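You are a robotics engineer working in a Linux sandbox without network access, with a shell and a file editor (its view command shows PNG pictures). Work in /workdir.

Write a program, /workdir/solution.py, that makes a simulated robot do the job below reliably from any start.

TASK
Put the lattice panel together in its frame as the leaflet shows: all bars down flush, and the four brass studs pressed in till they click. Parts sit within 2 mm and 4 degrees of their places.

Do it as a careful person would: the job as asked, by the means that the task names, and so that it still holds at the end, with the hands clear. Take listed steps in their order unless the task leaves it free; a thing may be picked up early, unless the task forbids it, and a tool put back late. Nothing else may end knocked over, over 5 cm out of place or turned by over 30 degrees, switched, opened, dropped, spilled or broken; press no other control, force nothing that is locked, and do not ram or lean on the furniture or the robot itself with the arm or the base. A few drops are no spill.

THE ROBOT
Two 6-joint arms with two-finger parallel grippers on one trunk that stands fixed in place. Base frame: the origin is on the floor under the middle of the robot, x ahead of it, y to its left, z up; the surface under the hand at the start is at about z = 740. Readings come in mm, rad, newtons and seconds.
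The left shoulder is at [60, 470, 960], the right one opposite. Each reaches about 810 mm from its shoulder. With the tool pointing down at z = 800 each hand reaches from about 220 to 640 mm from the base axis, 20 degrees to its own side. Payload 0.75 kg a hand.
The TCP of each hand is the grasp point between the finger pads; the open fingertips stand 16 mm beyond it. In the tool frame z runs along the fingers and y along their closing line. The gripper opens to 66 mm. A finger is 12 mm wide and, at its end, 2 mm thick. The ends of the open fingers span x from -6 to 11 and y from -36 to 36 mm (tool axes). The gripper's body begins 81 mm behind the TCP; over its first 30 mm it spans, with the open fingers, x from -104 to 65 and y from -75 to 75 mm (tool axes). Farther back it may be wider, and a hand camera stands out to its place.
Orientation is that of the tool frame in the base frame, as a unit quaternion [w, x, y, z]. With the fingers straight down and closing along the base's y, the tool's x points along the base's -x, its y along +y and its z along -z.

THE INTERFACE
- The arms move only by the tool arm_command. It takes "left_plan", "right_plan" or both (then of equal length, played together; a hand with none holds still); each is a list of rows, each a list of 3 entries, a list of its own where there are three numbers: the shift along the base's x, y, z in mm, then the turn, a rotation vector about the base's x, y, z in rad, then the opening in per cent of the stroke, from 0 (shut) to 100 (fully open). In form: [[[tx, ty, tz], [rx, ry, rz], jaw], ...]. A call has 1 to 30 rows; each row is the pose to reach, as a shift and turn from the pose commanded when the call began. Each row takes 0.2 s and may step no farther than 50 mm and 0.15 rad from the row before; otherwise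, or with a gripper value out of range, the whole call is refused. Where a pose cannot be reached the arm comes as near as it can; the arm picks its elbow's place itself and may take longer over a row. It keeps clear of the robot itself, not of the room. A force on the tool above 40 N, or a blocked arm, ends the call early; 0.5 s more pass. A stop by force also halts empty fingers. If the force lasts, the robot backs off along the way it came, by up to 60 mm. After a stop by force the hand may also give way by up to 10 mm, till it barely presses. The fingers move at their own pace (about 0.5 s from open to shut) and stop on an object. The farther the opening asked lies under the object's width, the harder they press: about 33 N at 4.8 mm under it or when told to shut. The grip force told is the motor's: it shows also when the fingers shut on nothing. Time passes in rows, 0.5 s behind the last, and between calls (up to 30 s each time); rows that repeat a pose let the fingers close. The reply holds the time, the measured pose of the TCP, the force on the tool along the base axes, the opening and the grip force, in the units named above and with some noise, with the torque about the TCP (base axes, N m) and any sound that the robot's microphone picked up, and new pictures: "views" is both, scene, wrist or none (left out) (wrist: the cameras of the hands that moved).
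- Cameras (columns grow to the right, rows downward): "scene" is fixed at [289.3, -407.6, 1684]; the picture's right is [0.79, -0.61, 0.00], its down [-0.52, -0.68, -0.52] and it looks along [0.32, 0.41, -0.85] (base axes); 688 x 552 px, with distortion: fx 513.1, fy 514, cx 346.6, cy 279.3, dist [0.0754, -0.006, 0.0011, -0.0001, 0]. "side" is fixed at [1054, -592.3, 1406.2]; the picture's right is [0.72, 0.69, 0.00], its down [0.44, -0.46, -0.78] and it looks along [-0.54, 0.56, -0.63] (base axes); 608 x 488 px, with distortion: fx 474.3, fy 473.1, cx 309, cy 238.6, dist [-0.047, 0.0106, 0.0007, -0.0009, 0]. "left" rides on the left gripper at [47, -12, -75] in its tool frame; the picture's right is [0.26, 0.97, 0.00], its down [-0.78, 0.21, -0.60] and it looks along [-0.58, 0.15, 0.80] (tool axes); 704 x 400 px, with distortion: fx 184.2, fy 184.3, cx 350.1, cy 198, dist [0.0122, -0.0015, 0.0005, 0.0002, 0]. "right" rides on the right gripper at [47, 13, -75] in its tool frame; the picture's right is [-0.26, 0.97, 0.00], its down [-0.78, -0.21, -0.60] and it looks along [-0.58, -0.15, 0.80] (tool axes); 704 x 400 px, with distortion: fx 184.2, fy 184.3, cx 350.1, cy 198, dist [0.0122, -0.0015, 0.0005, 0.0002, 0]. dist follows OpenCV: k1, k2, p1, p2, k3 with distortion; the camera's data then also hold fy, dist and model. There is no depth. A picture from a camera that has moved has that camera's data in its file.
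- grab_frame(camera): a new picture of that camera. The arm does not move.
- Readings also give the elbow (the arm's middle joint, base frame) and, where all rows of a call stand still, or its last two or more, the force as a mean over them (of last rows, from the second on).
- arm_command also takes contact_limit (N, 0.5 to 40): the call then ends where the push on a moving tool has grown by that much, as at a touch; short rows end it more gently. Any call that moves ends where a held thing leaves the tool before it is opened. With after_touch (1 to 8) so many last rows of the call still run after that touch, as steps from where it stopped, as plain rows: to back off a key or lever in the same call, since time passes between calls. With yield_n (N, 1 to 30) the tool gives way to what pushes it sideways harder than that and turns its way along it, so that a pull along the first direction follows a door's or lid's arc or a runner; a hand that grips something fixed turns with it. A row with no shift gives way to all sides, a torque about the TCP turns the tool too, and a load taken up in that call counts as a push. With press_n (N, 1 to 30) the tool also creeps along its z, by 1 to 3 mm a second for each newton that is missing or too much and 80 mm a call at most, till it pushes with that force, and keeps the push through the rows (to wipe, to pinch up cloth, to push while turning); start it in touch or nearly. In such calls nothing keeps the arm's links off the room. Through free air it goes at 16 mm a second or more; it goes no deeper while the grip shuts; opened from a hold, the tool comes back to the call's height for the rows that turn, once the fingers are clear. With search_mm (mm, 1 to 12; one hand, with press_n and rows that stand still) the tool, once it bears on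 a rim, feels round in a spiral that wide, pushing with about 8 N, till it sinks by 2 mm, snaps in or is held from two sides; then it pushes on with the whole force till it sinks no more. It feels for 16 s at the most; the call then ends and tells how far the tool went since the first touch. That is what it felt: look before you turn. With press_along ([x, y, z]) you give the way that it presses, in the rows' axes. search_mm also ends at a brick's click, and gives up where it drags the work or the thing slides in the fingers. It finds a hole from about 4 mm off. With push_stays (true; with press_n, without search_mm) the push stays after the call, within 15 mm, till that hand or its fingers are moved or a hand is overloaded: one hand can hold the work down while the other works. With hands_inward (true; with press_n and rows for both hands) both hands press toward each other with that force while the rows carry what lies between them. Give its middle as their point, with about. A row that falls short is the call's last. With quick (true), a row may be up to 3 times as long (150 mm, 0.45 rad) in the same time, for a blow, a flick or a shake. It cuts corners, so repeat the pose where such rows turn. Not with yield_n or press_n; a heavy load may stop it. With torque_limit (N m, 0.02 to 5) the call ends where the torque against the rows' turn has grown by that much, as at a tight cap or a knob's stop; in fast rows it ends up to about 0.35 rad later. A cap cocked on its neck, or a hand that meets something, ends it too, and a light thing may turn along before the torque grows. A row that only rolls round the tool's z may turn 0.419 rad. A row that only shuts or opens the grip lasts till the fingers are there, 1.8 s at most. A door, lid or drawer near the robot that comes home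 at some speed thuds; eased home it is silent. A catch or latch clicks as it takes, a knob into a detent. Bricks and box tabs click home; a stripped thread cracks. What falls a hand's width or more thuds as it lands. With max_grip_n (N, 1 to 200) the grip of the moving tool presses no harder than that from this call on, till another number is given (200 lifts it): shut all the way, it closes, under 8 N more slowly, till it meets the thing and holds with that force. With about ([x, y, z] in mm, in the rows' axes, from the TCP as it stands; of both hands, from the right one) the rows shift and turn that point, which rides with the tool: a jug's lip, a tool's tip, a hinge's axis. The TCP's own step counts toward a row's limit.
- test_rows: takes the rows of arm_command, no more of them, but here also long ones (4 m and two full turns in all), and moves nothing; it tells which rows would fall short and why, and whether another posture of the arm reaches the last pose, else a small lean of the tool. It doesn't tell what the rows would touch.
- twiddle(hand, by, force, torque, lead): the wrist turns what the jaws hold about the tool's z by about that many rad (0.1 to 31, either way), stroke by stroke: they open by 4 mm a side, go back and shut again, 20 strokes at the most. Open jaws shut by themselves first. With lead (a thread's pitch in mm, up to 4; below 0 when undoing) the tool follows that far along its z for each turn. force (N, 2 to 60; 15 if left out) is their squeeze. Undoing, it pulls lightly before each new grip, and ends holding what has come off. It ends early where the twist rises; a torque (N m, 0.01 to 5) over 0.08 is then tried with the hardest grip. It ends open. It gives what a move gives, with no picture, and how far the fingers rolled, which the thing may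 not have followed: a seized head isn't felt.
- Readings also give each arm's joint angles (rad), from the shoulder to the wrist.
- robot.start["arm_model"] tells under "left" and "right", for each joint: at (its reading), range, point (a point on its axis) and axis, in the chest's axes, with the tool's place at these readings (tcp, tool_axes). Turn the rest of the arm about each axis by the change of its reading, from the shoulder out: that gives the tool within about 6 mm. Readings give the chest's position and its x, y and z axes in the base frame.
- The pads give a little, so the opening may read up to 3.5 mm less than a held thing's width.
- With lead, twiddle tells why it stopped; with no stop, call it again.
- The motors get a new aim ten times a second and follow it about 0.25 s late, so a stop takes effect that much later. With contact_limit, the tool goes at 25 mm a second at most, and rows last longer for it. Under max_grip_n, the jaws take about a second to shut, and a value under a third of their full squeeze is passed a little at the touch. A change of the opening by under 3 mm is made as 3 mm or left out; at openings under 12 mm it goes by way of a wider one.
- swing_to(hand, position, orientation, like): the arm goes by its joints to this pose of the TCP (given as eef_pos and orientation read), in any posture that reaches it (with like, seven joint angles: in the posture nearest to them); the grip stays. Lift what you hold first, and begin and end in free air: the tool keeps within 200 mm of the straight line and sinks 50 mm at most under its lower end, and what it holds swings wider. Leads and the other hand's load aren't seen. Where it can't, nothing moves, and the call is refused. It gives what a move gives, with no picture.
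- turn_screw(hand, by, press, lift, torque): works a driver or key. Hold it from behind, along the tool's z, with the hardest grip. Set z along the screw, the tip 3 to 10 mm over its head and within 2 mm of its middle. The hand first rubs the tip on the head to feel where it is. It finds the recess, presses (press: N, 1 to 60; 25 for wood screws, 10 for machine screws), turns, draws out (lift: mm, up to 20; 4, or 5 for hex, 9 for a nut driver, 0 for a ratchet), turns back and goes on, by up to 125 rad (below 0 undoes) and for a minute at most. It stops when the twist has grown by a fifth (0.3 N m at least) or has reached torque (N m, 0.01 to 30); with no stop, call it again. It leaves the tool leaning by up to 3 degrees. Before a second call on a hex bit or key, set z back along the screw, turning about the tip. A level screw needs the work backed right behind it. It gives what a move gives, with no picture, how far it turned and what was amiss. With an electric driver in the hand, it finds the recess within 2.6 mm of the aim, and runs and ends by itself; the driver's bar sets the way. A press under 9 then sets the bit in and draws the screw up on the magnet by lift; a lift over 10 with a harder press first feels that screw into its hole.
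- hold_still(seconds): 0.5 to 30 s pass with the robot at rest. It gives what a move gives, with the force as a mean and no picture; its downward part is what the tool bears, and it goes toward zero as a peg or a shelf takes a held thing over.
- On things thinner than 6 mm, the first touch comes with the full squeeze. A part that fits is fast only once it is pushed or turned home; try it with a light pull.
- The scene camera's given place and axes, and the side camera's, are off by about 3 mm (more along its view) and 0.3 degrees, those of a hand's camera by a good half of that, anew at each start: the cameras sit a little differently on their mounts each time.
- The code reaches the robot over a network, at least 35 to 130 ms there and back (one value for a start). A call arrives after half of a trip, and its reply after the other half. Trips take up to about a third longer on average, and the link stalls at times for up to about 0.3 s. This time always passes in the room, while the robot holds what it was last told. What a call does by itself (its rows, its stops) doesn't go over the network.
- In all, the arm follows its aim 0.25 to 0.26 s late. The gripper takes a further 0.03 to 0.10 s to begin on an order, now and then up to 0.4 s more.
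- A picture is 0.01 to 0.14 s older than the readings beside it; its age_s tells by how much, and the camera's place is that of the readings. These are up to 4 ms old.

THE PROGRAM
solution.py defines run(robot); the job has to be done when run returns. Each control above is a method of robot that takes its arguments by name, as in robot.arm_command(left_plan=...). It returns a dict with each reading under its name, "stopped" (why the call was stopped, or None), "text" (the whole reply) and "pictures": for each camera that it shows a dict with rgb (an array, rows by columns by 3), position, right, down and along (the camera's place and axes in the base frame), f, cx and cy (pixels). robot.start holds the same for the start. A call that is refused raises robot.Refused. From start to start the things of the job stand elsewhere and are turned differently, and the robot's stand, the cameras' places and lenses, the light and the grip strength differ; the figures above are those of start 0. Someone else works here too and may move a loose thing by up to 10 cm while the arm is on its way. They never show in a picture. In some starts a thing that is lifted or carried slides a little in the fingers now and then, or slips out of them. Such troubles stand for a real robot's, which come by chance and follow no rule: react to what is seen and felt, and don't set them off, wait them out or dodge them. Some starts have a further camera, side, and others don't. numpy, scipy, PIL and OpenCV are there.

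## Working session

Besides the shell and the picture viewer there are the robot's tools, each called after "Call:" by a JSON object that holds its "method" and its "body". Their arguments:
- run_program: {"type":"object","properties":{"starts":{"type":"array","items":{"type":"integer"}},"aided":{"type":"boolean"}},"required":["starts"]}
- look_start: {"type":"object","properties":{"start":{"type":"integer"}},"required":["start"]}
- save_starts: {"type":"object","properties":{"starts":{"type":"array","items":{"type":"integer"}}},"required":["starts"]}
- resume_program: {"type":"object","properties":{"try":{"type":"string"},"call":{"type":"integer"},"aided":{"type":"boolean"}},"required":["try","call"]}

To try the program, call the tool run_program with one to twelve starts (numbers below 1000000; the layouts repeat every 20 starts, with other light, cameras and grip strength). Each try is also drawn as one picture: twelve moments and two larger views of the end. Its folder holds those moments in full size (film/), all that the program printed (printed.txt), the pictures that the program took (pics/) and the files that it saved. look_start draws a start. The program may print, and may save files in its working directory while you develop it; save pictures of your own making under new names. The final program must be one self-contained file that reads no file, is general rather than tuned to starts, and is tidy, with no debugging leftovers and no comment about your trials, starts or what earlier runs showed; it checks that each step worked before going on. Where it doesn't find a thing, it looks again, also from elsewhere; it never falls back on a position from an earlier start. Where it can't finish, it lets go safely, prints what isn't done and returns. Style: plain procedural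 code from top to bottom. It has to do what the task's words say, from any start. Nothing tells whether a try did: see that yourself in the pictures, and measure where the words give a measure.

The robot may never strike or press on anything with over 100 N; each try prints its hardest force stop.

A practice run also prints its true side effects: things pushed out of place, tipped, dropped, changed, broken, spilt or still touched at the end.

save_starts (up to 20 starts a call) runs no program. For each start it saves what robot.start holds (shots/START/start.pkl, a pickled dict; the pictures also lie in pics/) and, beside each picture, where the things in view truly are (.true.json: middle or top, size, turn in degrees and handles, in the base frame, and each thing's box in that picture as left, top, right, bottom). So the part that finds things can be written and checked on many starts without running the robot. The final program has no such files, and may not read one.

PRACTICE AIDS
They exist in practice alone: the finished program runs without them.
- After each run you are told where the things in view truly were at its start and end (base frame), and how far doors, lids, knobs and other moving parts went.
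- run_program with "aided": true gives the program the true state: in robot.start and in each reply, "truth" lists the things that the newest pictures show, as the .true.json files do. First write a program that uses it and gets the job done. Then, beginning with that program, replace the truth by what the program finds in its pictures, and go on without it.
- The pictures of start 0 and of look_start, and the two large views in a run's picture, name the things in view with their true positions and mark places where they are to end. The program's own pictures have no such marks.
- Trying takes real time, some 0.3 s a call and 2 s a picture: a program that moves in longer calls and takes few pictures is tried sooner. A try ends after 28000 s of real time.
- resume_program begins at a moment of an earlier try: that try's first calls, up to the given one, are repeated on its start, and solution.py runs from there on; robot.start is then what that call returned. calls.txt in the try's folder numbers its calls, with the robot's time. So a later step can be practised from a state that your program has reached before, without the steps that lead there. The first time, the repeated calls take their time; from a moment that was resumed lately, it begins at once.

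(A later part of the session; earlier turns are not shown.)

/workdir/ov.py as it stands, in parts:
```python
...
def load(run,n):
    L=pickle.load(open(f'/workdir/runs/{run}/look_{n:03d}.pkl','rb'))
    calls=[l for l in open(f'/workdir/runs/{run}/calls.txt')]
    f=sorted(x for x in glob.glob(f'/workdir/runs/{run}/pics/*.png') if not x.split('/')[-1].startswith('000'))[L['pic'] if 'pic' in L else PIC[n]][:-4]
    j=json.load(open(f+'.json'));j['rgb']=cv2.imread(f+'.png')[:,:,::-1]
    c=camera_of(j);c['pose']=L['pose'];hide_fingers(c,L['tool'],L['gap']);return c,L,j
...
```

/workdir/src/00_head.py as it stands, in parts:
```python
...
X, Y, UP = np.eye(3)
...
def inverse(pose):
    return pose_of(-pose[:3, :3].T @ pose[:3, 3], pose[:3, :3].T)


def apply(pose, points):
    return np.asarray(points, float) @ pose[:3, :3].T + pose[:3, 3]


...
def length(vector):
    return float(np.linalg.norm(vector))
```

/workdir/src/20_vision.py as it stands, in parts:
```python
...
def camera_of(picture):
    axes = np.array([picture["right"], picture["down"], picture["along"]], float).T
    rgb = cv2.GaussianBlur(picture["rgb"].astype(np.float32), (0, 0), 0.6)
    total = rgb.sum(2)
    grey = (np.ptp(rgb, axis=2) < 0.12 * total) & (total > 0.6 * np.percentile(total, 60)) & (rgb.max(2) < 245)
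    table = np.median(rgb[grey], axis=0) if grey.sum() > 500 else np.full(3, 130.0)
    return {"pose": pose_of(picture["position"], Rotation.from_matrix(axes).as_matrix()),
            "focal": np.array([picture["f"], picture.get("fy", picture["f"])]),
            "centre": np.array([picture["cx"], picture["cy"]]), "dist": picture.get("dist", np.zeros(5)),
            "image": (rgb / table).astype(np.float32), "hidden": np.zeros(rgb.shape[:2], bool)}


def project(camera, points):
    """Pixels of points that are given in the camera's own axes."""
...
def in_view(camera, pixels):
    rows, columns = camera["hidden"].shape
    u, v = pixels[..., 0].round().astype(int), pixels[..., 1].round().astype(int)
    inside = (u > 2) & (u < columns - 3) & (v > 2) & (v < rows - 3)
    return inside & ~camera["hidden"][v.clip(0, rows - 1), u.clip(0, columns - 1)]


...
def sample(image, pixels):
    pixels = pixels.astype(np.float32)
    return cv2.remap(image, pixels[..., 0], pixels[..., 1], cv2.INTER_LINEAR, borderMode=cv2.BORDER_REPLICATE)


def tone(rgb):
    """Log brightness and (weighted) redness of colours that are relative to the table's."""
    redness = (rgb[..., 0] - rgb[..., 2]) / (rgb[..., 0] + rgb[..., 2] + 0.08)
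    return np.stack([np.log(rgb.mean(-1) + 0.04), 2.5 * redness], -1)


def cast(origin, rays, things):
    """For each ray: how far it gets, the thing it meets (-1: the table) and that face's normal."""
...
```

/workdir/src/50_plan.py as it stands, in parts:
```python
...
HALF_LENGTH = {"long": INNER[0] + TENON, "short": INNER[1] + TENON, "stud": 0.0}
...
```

View /workdir/start0/pics/000_scene.png

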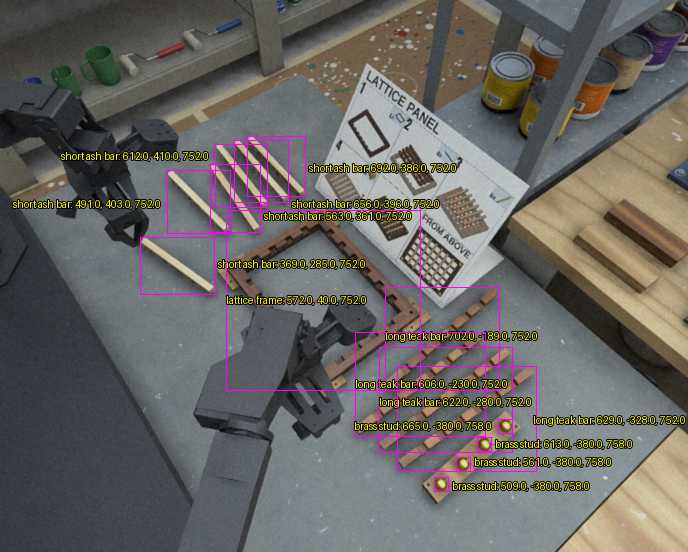

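```bash
cd /workdir; cat dev.py; cat ov.py; ls runs; cat runs/020_start1/trace.txt | tail -90
```

```text
import glob,pickle,json,sys,time
for _f in sorted(glob.glob('/workdir/src/[0-8]*.py')): exec(compile(open(_f).read(),_f,'exec'))
np.set_printoptions(linewidth=200,suppress=True,precision=2)
def truth_things(L):
    out=[]
    for t in L:
        k={'long teak bar':'long','short ash bar':'short','brass stud':'stud','lattice frame':'frame'}.get(t['name'])
        if k:
            c=list(t['centre']); 
            if k=='stud': pass
            out.append(dict(kind=k,pose=flat_pose(*c,np.radians(t['yaw']))))
    return out
def overlay(camera,things,sc=2,gap=3.0):
    im=np.clip(camera['image']*140,0,255)[:,:,::-1].astype(np.uint8).copy()
    im[camera['hidden']]//=2; im[camera['hidden'],0]+=40
    im=cv2.resize(im,None,fx=sc,fy=sc,interpolation=cv2.INTER_CUBIC)
    e=edge_points(camera,things,gap)
    if len(e['owner']):
        px=edge_pixels(camera,things,e)[0]; s,x=edge_profiles(camera,e,px,2)
        ok=((s>.3)&(np.abs(x)<1)).any(1)
        for p,o in zip(px,ok):
            cv2.circle(im,tuple((((p+.5)*sc-.5)*8).round().astype(int).tolist()),6,(0,255,0) if o else (255,0,255),-1,cv2.LINE_AA,3)
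    return im
def all_truth(s):
    th={}
    for f in glob.glob(f'/workdir/shots/{s}/pics/*.true.json'):
        for t in json.load(open(f))['things']: th[(t['name'],tuple(t['centre']))]=t
    th[('lattice frame',(572.,40.,752.))]=dict(name='lattice frame',centre=[572,40,752],yaw=-90)
    return truth_things([th[k] for k in sorted(th)])
def plots(panels,path,cols=2,W=800,H=300):
    C=[(200,0,0),(0,0,220),(0,150,0),(0,0,0),(200,0,200),(0,160,200)];ims=[]
    for title,series in panels:
        im=np.full((H,W,3),255,np.uint8)
        series=[(np.arange(len(s)),np.asarray(s)) if not isinstance(s,tuple) else (np.asarray(s[0]),np.asarray(s[1])) for s in series]
        X=np.concatenate([s[0] for s in series]);Y=np.concatenate([s[1] for s in series])
        fx=lambda x:50+(x-X.min())/(np.ptp(X)+1e-9)*(W-60); fy=lambda y:H-20-(y-Y.min())/(np.ptp(Y)+1e-9)*(H-40)
        for y in np.linspace(Y.min(),Y.max(),5): cv2.line(im,(50,int(fy(y))),(W,int(fy(y))),(220,)*3);cv2.putText(im,'%.1f'%y,(0,int(fy(y))),0,.4,(0,0,0))
        for x in np.linspace(X.min(),X.max(),5): cv2.putText(im,'%.1f'%x,(int(fx(x))-25,H-4),0,.4,(0,0,0))
        for (x,y),c in zip(series,C*5):
            P=np.c_[fx(x),fy(y)].round().astype(np.int32);cv2.polylines(im,[P],False,c,1,cv2.LINE_AA)
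            for p in P:cv2.circle(im,tuple(p.tolist()),2,c,-1)
        cv2.putText(im,title,(60,14),0,.5,(0,0,0));ims.append(im)
    while len(ims)%cols:ims.append(ims[0]*0)
    cv2.imwrite(path,np.vstack([np.hstack(ims[i:i+cols]) for i in range(0,len(ims),cols)]))
# ov.py run out scale cols crop(x,y,w,h or -) n1 n2 ...   (n with suffix r: raw)
exec(open('/workdir/dev.py').read())
run,out,sc,cols,crop=sys.argv[1:6];sc=float(sc);ims=[]
PIC={9:3,26:5,40:10,33:6}
def load(run,n):
    L=pickle.load(open(f'/workdir/runs/{run}/look_{n:03d}.pkl','rb'))
    calls=[l for l in open(f'/workdir/runs/{run}/calls.txt')]
    f=sorted(x for x in glob.glob(f'/workdir/runs/{run}/pics/*.png') if not x.split('/')[-1].startswith('000'))[L['pic'] if 'pic' in L else PIC[n]][:-4]
    j=json.load(open(f+'.json'));j['rgb']=cv2.imread(f+'.png')[:,:,::-1]
    c=camera_of(j);c['pose']=L['pose'];hide_fingers(c,L['tool'],L['gap']);return c,L,j
if __name__=='__main__':
  for a in sys.argv[6:]:
    n=int(a.rstrip('r'));c,L,j=load(run,n)
    im=cv2.resize(j['rgb'][:,:,::-1],None,fx=sc,fy=sc,interpolation=cv2.INTER_CUBIC) if a[-1]=='r' else overlay(c,L['things'],sc,2.5)
    if crop!='-':
        x,y,w,h=[int(int(v)*sc) for v in crop.split(',')];im=np.ascontiguousarray(im[y:y+h,x:x+w])
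    cv2.putText(im,a,(4,16),0,.55,(0,255,255),1);ims.append(im)
  cols=int(cols)
  while len(ims)%cols:ims.append(ims[0]*0)
  cv2.imwrite(out,np.vstack([np.hstack(ims[i:i+cols]) for i in range(0,len(ims),cols)]))
002_start1
003_start0
004_start0
005_start1
006_start2
007_start15
007_start3
008_start3
009_start3
010_start3
011_start3
012_start0
012_start1
012_start3
013_start1
014_start1
015_start1
016_start1
017_start1
018_start1
019_start1
020_start1
021_start0
021_start3
  settle 2 True [-0.  -0.6  1.4 -0.  -0.6  1.4]
  settle 1 True [-0.6  0.3 -0.9 -0.6  0.3 -0.9]
  gap 19.0
  look 439 r m0.79/443 shift 0.5 2 held m0.90/20 grip p [ 1.2 -0.1  0.1] r [-0.  6.  0.] | m0.90/20 x -0.6 y [-0.3 -0.3] z [37.3 37.3] F [ 0.9  0.  -1.7]
  settle 2 True [-0.3 -0.9 -0.1 -0.3 -0.9 -0.1]
  look 447 r m0.78/617 shift 0.1 1 | m0.97/29 x 0.1 y [0.6 0.6] z [2. 2.] F [ 1.2  0.6 -0.9]
  refit m1.00/28 x 0.1 y [0.2 0.2] z [1.6 1.6]
  height 1.6284638396148239
CARRY call 447 t 722 stud [453.8 -98. ] -> [452.7 207.7] left tooth k=0 lean=40 head=-120 cost 4.3 plan 0.2s
  look 450 l m0.82/1262 shift 1.2 2 | m0.97/36 x 0.4 y [0.1 0.1] z [0. 0.] F [-8.2 10.  -0.1]
  settle 0 True [ 1.2  0.4 -0.8  1.2  0.4 -0.8]
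  settle 2 True [-0.6 -0.2  0.4 -0.6 -0.2  0.4]
  gap 19.3
  look 460 l m0.81/1507 shift 0.9 1 held m0.62/24 grip p [0.4 0.  0.2] r [-0.  0.  0.] | m0.62/24 x 0.9 y [1.1 1.1] z [35.3 35.3] F [-0.5  0.1 -1.6]
  settle 2 True [0.6 0.1 0.1 0.6 0.1 0.1]
  look 468 l m0.83/1597 shift 0.6 1 | m1.00/34 x 0.4 y [0.3 0.3] z [2. 2.] F [1.  0.6 1.3]
  refit m0.94/34 x 0.1 y [-0.1 -0.1] z [1.5 1.5]
  height 1.4581538655947952
  look 470 l m0.73/895 shift 0.6 1 | m1.00/27 x 0.3 y [-0.2 -0.2] z [1.5 1.5] F [-1.5  1.2 -1.4]
    tip [-1.7  1.8  2.2] rot [5. 5. 1.] F [ 1.1 -1.4 -0.7]
    tip [-1.4  1.3  2.6] rot [ 4.  4. -1.] F [ 1.3 -1.6 -2.4]
    tip [-0.3  0.1  3.5] rot [-2.  0.  4.] F [ 1.2 -0.5 -0.8]
  settle 2 True [-0.3  0.  -0.5 -0.3  0.  -0.5]
    tip [ 0.2  1.3 -1.5] rot [ 6. -1. -4.] F [-0.2 -0.4  0.8]
    tip [-0.4  1.8 -1.8] rot [ 8.  1. -2.] F [ 2.4 -0.8 10.9]
    tip [-0.8  1.2 -1.8] rot [3. 5. 3.] F [ 4.6  0.6 14. ]
    tip [-0.9  1.2 -2.2] rot [ 1.  7. 10.] F [ 3.8  2.9 16.1]
   KEYS call 478 {'heard': 'snap'}
    tip [-0.1  1.4 -3. ] rot [-4.  5. 13.] F [ 5.6  2.1 22.2]
    tip [-1.2  2.5 -3. ] rot [11.  3. -1.] F [ 4.2 -3.1 -1.4]
    tip [-0.8  3.4 19.6] rot [14.  0.  1.] F [ 0.4  1.1 -0.3]
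    tip [-0.8  3.7 52.6] rot [15. -1.  2.] F [ 3.  -1.3 -0.6]
pressed True
  look 482 l m0.74/897 shift 0.5 2 | m1.00/25 x 0.6 y [0. 0.] z [1.5 1.5] F [ 3.  -1.3 -0.6]
  refit m1.00/25 x 0.1 y [-0.1 -0.1] z [0.3 0.3]
  height 0.25285164546141914
CARRY call 482 t 777 stud [ 598. -376.] -> [676.  -97.4] right tooth k=0 lean=40 head=60 cost 6.9 plan 0.2s
  look 485 r m0.67/317 shift 0.5 4 | m0.09/34 x 0.0 y [0. 0.] z [0. 0.] F [ 0.3  0.  -1.3]
  refit m1.00/29 x 9.2 y [10.7 10.7] z [0. 0.]
  settle 1 True [-0.8 -0.7 -2.7 -0.8 -0.7 -2.7]
  settle 0 True [-1.2  0.9 -0.5 -1.2  0.9 -0.5]
  gap 19.6
  look 494 r m0.83/1158 shift 0.7 3 held m0.76/25 grip p [ 0.6 -0.   0.2] r [-0. -2.  0.] | m0.76/25 x -0.1 y [-1.5 -1.5] z [36.6 36.6] F [ 8.3  5.3 -1.2]
  settle 3 True [-0.8  0.7  0.6 -0.8  0.7  0.6]
  look 503 r m0.81/965 shift 0.6 3 | m0.06/35 x 0.0 y [0. 0.] z [2. 2.] F [ 7.4  4.4 -0.7]
  refit m0.09/35 x 0.0 y [0. 0.] z [0.4 0.4]
  height None
  look 505 r m0.83/1165 shift 0.6 3 | m0.00/32 x 0.0 y [0. 0.] z [2. 2.] F [ 3.7  1.3 -1.4]
    tip [-0.7 -0.8 -0.4] rot [-8.  1. -0.] F [ 3.2  0.5 -0.4]
    tip [-0.7  0.5  1.1] rot [-1.  1.  1.] F [ 6.4  3.4 -1.6]
    tip [-1.2  0.5  0.5] rot [-3.  1.  5.] F [ 5.2  3.3 -1.6]
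    tip [-0.5 -0.6  3.7] rot [ 0.  2. -3.] F [ 3.3  2.  -1.1]
  settle 3 True [-0.5 -0.6 -0.3 -0.5 -0.6 -0.3]
    tip [-0.8 -0.8 -3. ] rot [-0.  4. -4.] F [-5.6 -2.4  0.6]
    tip [ -6.8  -5.5 -14.9] rot [-25.  29.  -2.] F [4.3 1.5 8. ]
    tip [-3.  -2.3 -8.7] rot [-5. 13. -2.] F [-3.6 -1.8 -0.8]
    tip [-3.8 -3.   7.2] rot [-10.  20.  -1.] F [ 6.5  3.8 -2.7]
    tip [-3.8 -3.6 37.2] rot [-12.  22.  -5.] F [ 4.  3. -2.]
pressed False
  look 515 r m0.82/1175 shift 0.4 1 | m0.00/34 x 0.0 y [0. 0.] z [2. 2.] F [ 4.  3. -2.]
  refit m0.00/34 x 0.0 y [-0. -0.] z [0. 0.]
  height None
CARRY call 515 t 824 stud [ 650. -376.] -> [454.  -98.3] right side k=0 lean=15 head=-0 cost 3.0 plan 0.1s
  look 517 r m0.63/102 shift 0.5 3 | m0.03/31 x 0.0 y [0. 0.] z [0. 0.] F [ 0.5 -0.5 -0.9]
  refit m1.00/25 x 9.1 y [11. 11.] z [0. 0.]
  settle 2 True [ 0.4  1.1 -0.5  0.4  1.1 -0.5]
  settle 0 True [-0.5 -0.1 -0.7 -0.5 -0.1 -0.7]
  gap 19.6
  look 527 r m0.86/431 shift 0.5 2 held m0.95/19 grip p [ 1.  -0.1 -0.2] r [-0.  8. -0.] | m0.95/19 x 0.3 y [-2.6 -2.6] z [36.5 36.5] F [ 0.  -0.5 -0.5]
  settle 5 True [ 0.5 -0.3  0.7  0.5 -0.3  0.7]
  look 538 r m0.79/585 shift 0.1 1 | m1.00/31 x -0.2 y [0.3 0.3] z [2. 2.] F [ 4.5  3.8 -0.6]
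  refit m1.00/31 x 0.1 y [0.1 0.1] z [1.4 1.4]
  height 1.3732196553094127
  look 540 r m0.76/518 shift 0.6 2 | m1.00/31 x 0.1 y [0.3 0.3] z [1.4 1.4] F [-2.  -2.7  0.2]
    tip [-2.8 -1.2  1.6] rot [-3.  7. -2.] F [-1.6 -0.9 -0.7]
    tip [-0.7 -0.6  3.8] rot [-1.  2. -1.] F [ 2.   2.  -0.7]
  settle 1 True [-0.7 -0.6 -0.2 -0.7 -0.6 -0.2]
    tip [ 0.2 -0.8 -1.6] rot [-2. -4.  3.] F [5.2 3.7 1.6]
    tip [-0.9 -2.3 -1.8] rot [-5. -8.  6.] F [ 1.  -0.2 10.4]
    tip [-1.5 -1.6 -1.8] rot [ 0. -4. -0.] F [ 2.9 -1.3 12.8]
    tip [-1.  -0.8 -2.2] rot [ 3. -6.  1.] F [-0.2 -3.  17.4]
   KEYS call 547 {'heard': 'snap'}
    tip [-0.1 -1.2 -2.8] rot [ 5. -8. -1.] F [ 1.9 -1.3 22. ]
    tip [-1.6 -3.3 -2.7] rot [-6. -0. -0.] F [-1.3 -2.   0.7]
    tip [-1.5 -3.9 18.4] rot [-4. -6.  1.] F [3.6 2.  1.1]
    tip [-1.  -3.4 51. ] rot [-4. -7.  2.] F [ 3.3  2.6 -0.5]
pressed True
  look 551 r m0.79/564 shift 0.5 2 | m1.00/27 x -0.4 y [0.5 0.5] z [1.4 1.4] F [ 3.3  2.6 -0.5]
  refit m0.96/26 x -0.1 y [0.2 0.2] z [0.8 0.8]
  height 0.7792371275274945
```

```bash
cd /workdir; cp -r src bak/src_022a; cat > t8.py <<'EOF'
import sys
run_list=sys.argv[1:]
sys.argv=['x','r','o','1','1','-']
__name__='x'
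exec(open('ov.py').read())
import re
def wrongs(camera,things,thing,beyond=30):
    eye=camera["pose"][:3,3];half=HALF_LENGTH[thing['kind']]+beyond
    points=apply(thing['pose'],np.linspace(-X,X,1+int(half))*half)
    pixels = project(camera, apply(inverse(camera["pose"]), points))
    met = cast(eye, points - eye, things)[1]
    brightness, redness = tone(sample(camera["image"], pixels[None]))[0].T
    wrong = np.where(met < 0, redness > 0.3, (np.abs(brightness) < 0.35) & (redness < 0.15))&in_view(camera,pixels)
    return (wrong&(met<0)).sum(),(wrong&(met>=0)).sum(),''.join(' ' if not v else 'X' if w else '.' if m<0 else '#' for v,w,m in zip(in_view(camera,pixels),wrong,met))
for run in run_list:
    L=open(f'runs/{run}/trace.txt').read().split('\n')
    for i,l in enumerate(L):
        m=re.match(r'(TAKE|CARRY) call \d+ t \d+ (long|short) \[\s*([-\d.]+)\s+([-\d.]+)',l)
        if m:
            n=int(next(re.match(r'  look (\d+)',x).group(1) for x in L[i:] if x.startswith('  look')))
            c,K,j=load(run,n);th=K['things']
            t=min([t for t in th if t['kind']==m.group(2)],key=lambda t:length(t['pose'][:2,3]-[float(m.group(3)),float(m.group(4))]))
            print(run,n,m.group(2),'%d %d |%s|'%wrongs(c,th,t))
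EOF
python3 t8.py 021_start0 021_start3 020_start1 2>&1 | cut -c1-240
```

```text
021_start0 20 long 0 0 |                                                   ####################################################################################################################################|
021_start0 54 long 0 0 |                              #########################################################################################################################################################|
021_start0 78 long 0 0 |....#####################################################################################################################                                                              |
021_start0 99 long 0 0 |                           ############################################################################################################################################################|
021_start0 124 long 1 0 |...X####################################################################################################################                                                               |
021_start0 144 long 0 0 |............#############################################################################################################                                                              |
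021_start0 167 short 0 1 |X############################################################################################################################............    |
021_start0 214 short 0 0 |#############################################################################################################################................|
021_start0 241 short 0 121 |..XXXXXXXXXXXXXXXXXXXXXXXXXXXXXXXXXXXXXXXXXXXXXXXXXXXXXXXXXXXXXXXXXXXXXXXXXXXXXXXXXXXXXXXXXXXXXXXXXXXXXXXXXXXXXXXXXXXXXXXXX##................|
021_start0 268 short 0 7 |...X######################################################################X####XXXXX#########################################................|
021_start0 292 short 0 0 |               #########################################################################################################################.....|
021_start0 370 short 0 0 |                                                      ###########################################                                            |
021_start0 414 short 0 0 |.....########################################################################################################################                |
021_start0 462 short 0 0 |                                                    ############################################                                             |
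021_start0 506 short 0 0 |  .............#############################################################################################################################.|
021_start0 559 short 0 0 |      .........##############################################################################################################################|
021_start0 612 short 0 0 |      .........##############################################################################################################################|
021_start0 653 short 0 0 |  .............#############################################################################################################################.|
021_start0 694 short 0 6 |   ............XXXXXX########################################################################################################################|
021_start0 744 short 0 0 |     ..........##############################################################################################################################|
021_start0 781 short 0 0 |  .............#############################################################################################################################.|
021_start0 830 short 0 0 |    ...........##############################################################################################################################|
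021_start3 20 long 0 25 |XXXXXXXXXXXXXXXXXXXXXXXXX#######################################################################################################################################                       |
021_start3 88 long 1 0 |                                       ###############################################################################################################################################X|
021_start3 124 long 1 0 |                                                                 #####################################################################################################################X|
021_start3 158 long 0 0 |                                          #############################################################################################################################################|
021_start3 200 long 0 0 |                                             ##########################################################################################################################################|
021_start3 231 long 1 0 |                                                                   ###################################################################################################################X|
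021_start3 273 long 0 0 |                                                #######################################################################################################################################|
021_start3 310 long 0 17 |                   XXXXXXXXXXXXXXXXX###################################################################################################################################################|
021_start3 344 long 0 14 |                     XXXXXXXXXXXXXX####################################################################################################################################################|
020_start1 38 long 0 0 |###############################################################################################################################################################                        |
020_start1 67 long 0 0 |###########################################################################################################################################################                            |
020_start1 92 long 0 0 |                                                                                 ##########################################################################################............|
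020_start1 118 long 1 0 |                                                                ###################################################################################################################X...|
020_start1 140 long 0 0 |                                                           ################################################################################################################............|
020_start1 161 short 0 0 |  .............##############################################################################################################################|
020_start1 183 short 0 2 |##XX#########################################################################################################################................|
020_start1 205 short 1 5 |##X.X##############################################################################XXXX######################################................|
020_start1 233 short 0 0 |                                       ################################################  ## ##########################################.......|
020_start1 255 short 0 0 |               #########################################################################################################################.....|
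020_start1 280 short 0 1 |......X#############################################################################################                                         |
020_start1 300 short 0 0 |   ............#############################################################################################################################.|
020_start1 323 short 0 0 |......##############################################################################################                                         |
020_start1 341 short 0 1 |...............##X########################################################################################################################...|
```

```bash
cd /workdir; python3 ov.py 021_start0 pics/a.png 1 2 - 241r 268r 694r 241 ; python3 ov.py 021_start3 pics/b.png 1 2 - 20r 20 310r 310; sed -n '/TAKE call 238/,+12p;/TAKE call 239/,+12p' runs/021_start0/trace.txt | cut -c1-200; grep -E "^[A-Z]|took|TO |lowered|LOWER|home|HOME|found|FAILED|AGAIN|STOPPED|KEYS" runs/021_start3/trace.txt | cut -c1-260
```

```text
TAKE call 239 t 380 short [493.5 410.7 752. ] left side k=2 lean=10 head=180 strain 0.3
  look 241 l m0.71/923 shift 0.4 1 | m0.90/222 x 1.0 y [-0.1  1.2] z [0. 0.] F [ 1.8 -0.1 -1. ]
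  settle 1 True [-0.8 -0.4 -0.1 -0.8 -0.4 -0.1]
  settle 2 True [ 0.7 -0.3 -0.8  0.7 -0.3 -0.8]
  took True 13.1
  TO [574.   68.8] True strain 2.2
  look 252 l m0.83/1680 shift 0.6 2 held m0.54/70 grip p [0.9 0.  0.8] r [ 0. -1.  0.] | m0.54/70 x 1.4 y [-0.9 -1.9] z [37.1 38. ] F [-4.6  5.7 -0.3]
  settle 5 False [ 1.7 -1.5 -2.1  1.8 -1.9 -3.3]
  moved True x -0.4 y [1.3 0.5] z [26.7  6.9]
  moved True x -0.4 y [0.2 0.5] z [26.9  6.8]
  settle 0 True [0.1 0.3 2.9 0.1 0.3 2.9]
  moved True x 0.1 y [-1.   0.1] z [0.8 2.5]
  look 262 l m0.83/1528 shift 0.4 2 held m0.94/54 grip p [ 0.8 -0.   1.2] r [-0. -4. -1.] | m0.94/54 x 0.2 y [-0.1  0.5] z [0.4 2.9] F [-1.5  4.8  0. ]
SURVEY call 2 [4, 6, 4]
  found fr(571,46,-90) ho(587,-373,0) st(509,-374,0) st(560,-374,0) st(613,-374,0) st(664,-374,0) sh(531,426,91) sh(446,385,103) sh(611,375,91) sh(647,358,86) sh(574,352,89) sh(699,381,91) lo(619,-314,3) lo(584,-215,1) lo(585,-259,-0) lo(600,-180,177)
TAKE call 18 t 39 long [ 600.3 -180.2  752. ] right side k=2 lean=25 head=180 strain 0.1
  took True 13.0
  TO [507.6  45.4] True strain 0.2
  DIP AGAIN 0.7
  DIP AGAIN -0.7
  LOWER FAILED call 75 13.0
SET ASIDE
  TO [391.5  95.2] False strain 0.2
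  lowered True call 85
TAKE call 86 t 131 long [391.5  95.2 752. ] left side k=-1 lean=15 head=-0 strain 0.1
  took True 13.0
  TO [507.6  45.4] True strain 0.1
  LOWER FAILED call 114 13.2
SET ASIDE
  TO [391.8 -54.8] False strain 0.0
  lowered True call 122
TAKE call 122 t 178 long [391.8 -54.8 752. ] left side k=0 lean=25 head=-0 strain 0.1
  took True 13.0
  TO [507.6  45.4] True strain 0.1
  LOWER FAILED call 148 13.0
SET ASIDE
  TO [391.7  -4.8] False strain 0.1
  lowered True call 156
TAKE call 156 t 221 long [391.7  -4.8 752. ] left side k=-1 lean=20 head=-0 strain 0.1
  took True 13.0
  TO [507.6  45.4] True strain 0.1
  LOWER FAILED call 186 13.0
SET ASIDE
  TO [391.8 -54.8] False strain 0.1
  lowered True call 198
TAKE call 198 t 272 long [391.8 -54.8 752. ] left side k=-1 lean=25 head=-0 strain 0.1
  took True 13.0
  TO [507.6  45.4] True strain 0.2
  LOWER FAILED call 219 13.0
SET ASIDE
  TO [391.8 -54.8] False strain 0.1
  lowered True call 229
TAKE call 229 t 311 long [391.8 -54.8 752. ] left side k=0 lean=30 head=-0 strain 0.1
  took True 13.0
  TO [507.6  45.4] True strain 0.1
  LOWER FAILED call 261 13.0
SET ASIDE
  TO [391.8 -54.8] False strain 0.1
  lowered True call 271
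TAKE call 271 t 362 long [391.8 -54.8 752. ] left side k=-1 lean=30 head=-0 strain 0.1
  took True 13.0
  TO [507.6  45.4] True strain 0.2
  LOWER FAILED call 298 13.0
SET ASIDE
  TO [391.8 -54.8] False strain 0.1
  lowered True call 308
TAKE call 308 t 408 long [391.8 -54.8 752. ] left side k=-2 lean=15 head=-0 strain 0.1
  took True 13.2
  TO [507.6  45.4] True strain 0.1
  LOWER FAILED call 333 13.2
SET ASIDE
  TO [391.8 -54.8] False strain 0.1
  lowered True call 342
TAKE call 342 t 450 long [391.8 -54.8 752. ] left side k=-2 lean=20 head=-0 strain 0.1
  took True 13.2
  TO [507.6  45.4] True strain 0.2
  LOWER FAILED call 366 13.2
SET ASIDE
  TO [391.8 -54.8] False strain 0.1
  lowered True call 375
```

View /workdir/pics/a.png

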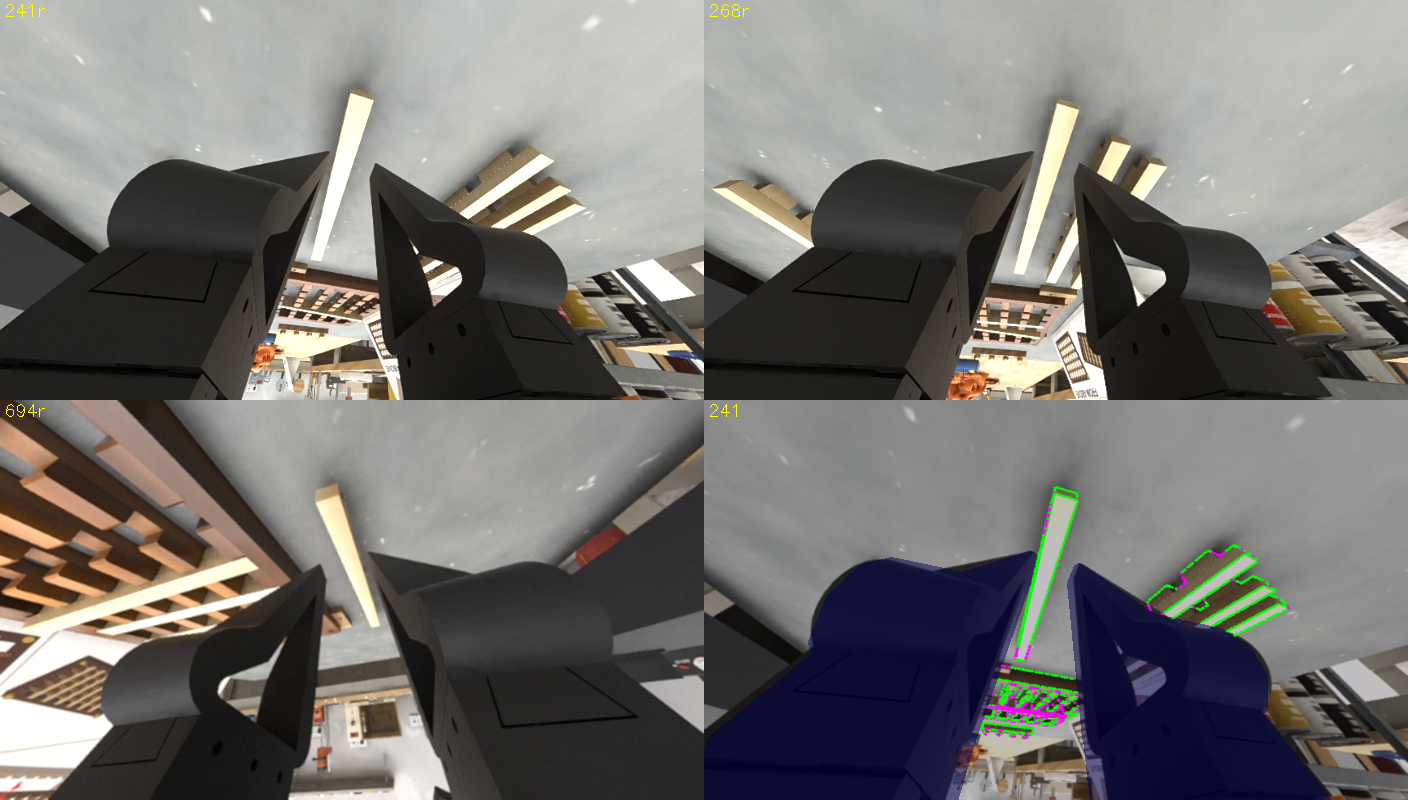

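View /workdir/pics/b.png

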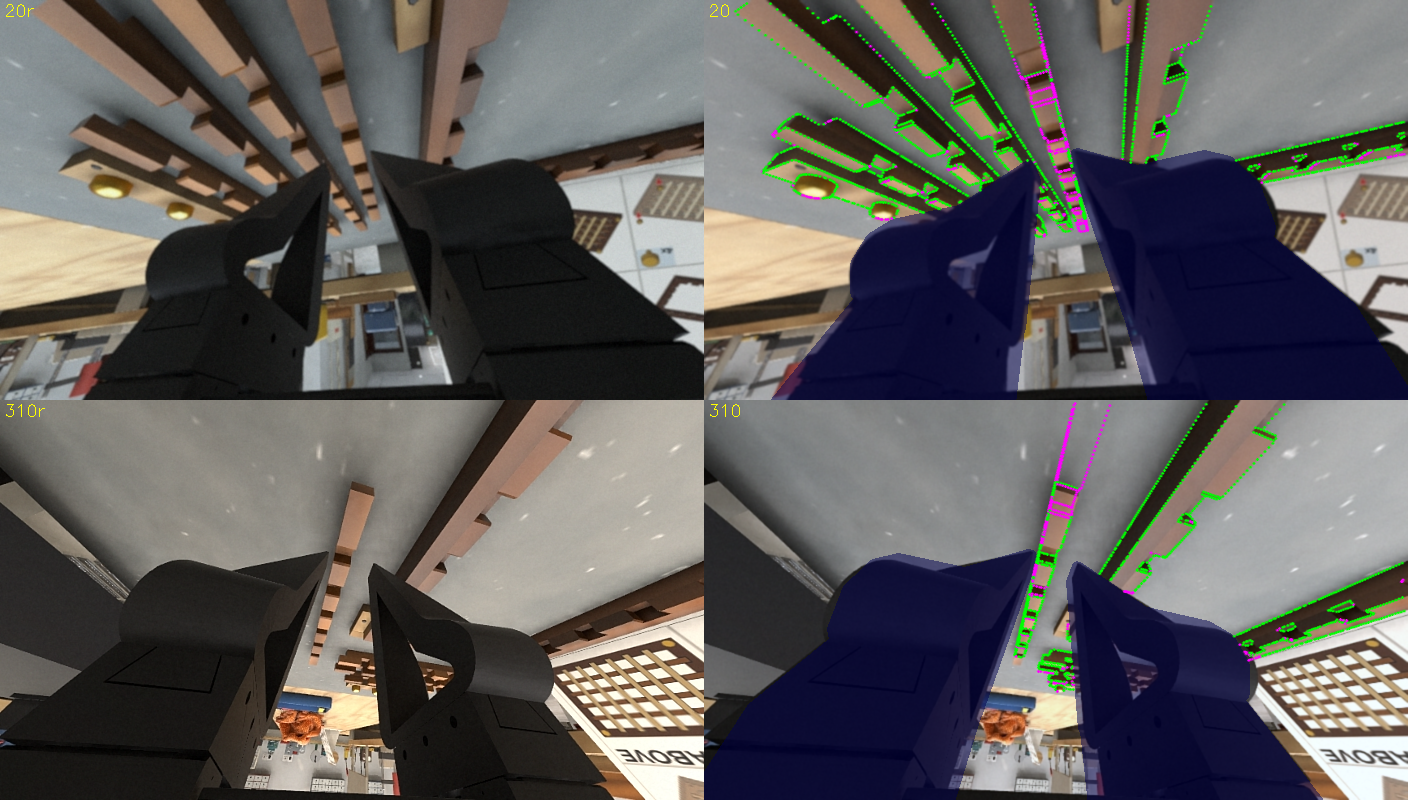

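```bash
cd /workdir; python3 - <<'EOF'
import re
s=open('src/20_vision.py').read()
s=s.replace('''"image": (rgb / table).astype(np.float32), "hidden": np.zeros(rgb.shape[:2], bool)}''','''"image": (rgb / table).astype(np.float32), "glare": 235 / table, "hidden": np.zeros(rgb.shape[:2], bool)}''')
open('src/20_vision.py','w').write(s)
s=open('t8.py').read()
s=s.replace("beyond=30","beyond=40").replace("np.linspace(-X,X,1+int(half))*half)","np.linspace(-X,X,1+int(half))*half)+UP*11")
s=s.replace("brightness, redness = tone(sample(camera[\"image\"], pixels[None]))[0].T","rgb=sample(camera['image'], pixels[None])[0];brightness, redness = tone(rgb).T")
s=s.replace("(redness < 0.15))&","(redness < 0.15)&(rgb<camera['glare']).all(1))&")
open('t8.py','w').write(s)
EOF
python3 t8.py 021_start0 021_start3 020_start1 2>&1 | cut -c1-240
```

```text
021_start0 20 long 0 0 |                                                     #########################################################################################################################...................|
021_start0 54 long 0 0 |                                ###############################################################################################################################################..................|
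021_start0 78 long 0 0 |....................##########################################################################################################                                                                   |
021_start0 99 long 0 1 |                             #################################################################################################################################################X..................|
021_start0 124 long 1 0 |...................X##########################################################################################################                                                                   |
021_start0 144 long 0 0 |....................######################......#############.......##############.....################....#################..#########                                                          |
021_start0 167 short 0 1 |###################X#################################################################################################################...........       |
021_start0 214 short 0 0 |...................##################################################################################################################..............    |
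021_start0 241 short 0 0 |####...............#################################################################################################################.................  |
021_start0 268 short 0 1 |#..................X################################################################################################################...................|
021_start0 292 short 0 0 |                     ##############################################################################################################....................|
021_start0 370 short 7 0 |##XXXXXXX...........###### ##                                  ########################################                                                |
021_start0 414 short 0 0 |....................##############################################################################################################                     |
021_start0 462 short 0 0 |                                                              ########################################                                                 |
021_start0 506 short 0 0 |      ............##################################################################################################################...................|
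021_start0 559 short 0 1 |         .........#################################################################################################################X...................|
021_start0 612 short 0 0 |         .........##################################################################################################################...................|
021_start0 653 short 0 0 |      .............#################################################################################################################...................|
021_start0 694 short 0 5 |       ...........XXXXX#############################################################################################################...................|
021_start0 744 short 0 0 |        ..........##################################################################################################################...................|
021_start0 781 short 0 0 |      .............#################################################################################################################...................|
021_start0 830 short 0 1 |        ..........#################################################################################################################X...................|
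021_start3 20 long 0 25 |...................XXXXXXXXXXXXXXXXXXXXXXXXX##########################################################################################################################                           |
021_start3 88 long 19 0 |                                            ##################################################################################################################################XXXXXXXXXXXXXXXXXXX|
021_start3 124 long 19 0 |                                                                     #########################################################################################################XXXXXXXXXXXXXXXXXXX|
021_start3 158 long 19 0 |                                              ################################################################################################################################XXXXXXXXXXXXXXXXXXX|
021_start3 200 long 19 0 |                                                ##############################################################################################################################XXXXXXXXXXXXXXXXXXX|
021_start3 231 long 19 0 |                                                                      ########################################################################################################XXXXXXXXXXXXXXXXXXX|
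021_start3 273 long 19 0 |                                                   ###########################################################################################################################XXXXXXXXXXXXXXXXXXX|
021_start3 310 long 19 15 |                        XXXXXXXXXXXXXXX#######################################################################################################################################XXXXXXXXXXXXXXXXXXX|
021_start3 344 long 19 13 |                         XXXXXXXXXXXXX########################################################################################################################################XXXXXXXXXXXXXXXXXXX|
020_start1 38 long 0 0 |...................##################################################################################################################################################                            |
020_start1 67 long 0 0 |...................################################################################################################################################################                              |
020_start1 92 long 1 1 |                                                                            ##########....###############X....X##############.......#############......######################....................|
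020_start1 118 long 1 0 |                                                                    #########################################################################################################X...................|
020_start1 140 long 0 0 |                                                       ############..#################....###############......##############.......#############......######################....................|
020_start1 161 short 0 1 |      ............#################################################################################################################X...................|
020_start1 183 short 0 2 |###################XX###############################################################################################################...................|
020_start1 205 short 1 0 |##################X.################################################################################################################...................|
020_start1 233 short 0 0 |                                            #######################################################################################....................|
020_start1 255 short 0 0 |                    ###############################################################################################################....................|
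020_start1 280 short 0 0 |....................######################################################################################                                             |
020_start1 300 short 0 0 |       ............#################################################################################################################...................|
020_start1 323 short 0 0 |....................######################################################################################                                             |
020_start1 341 short 0 0 | ..................#################################################################################################################...................|
```

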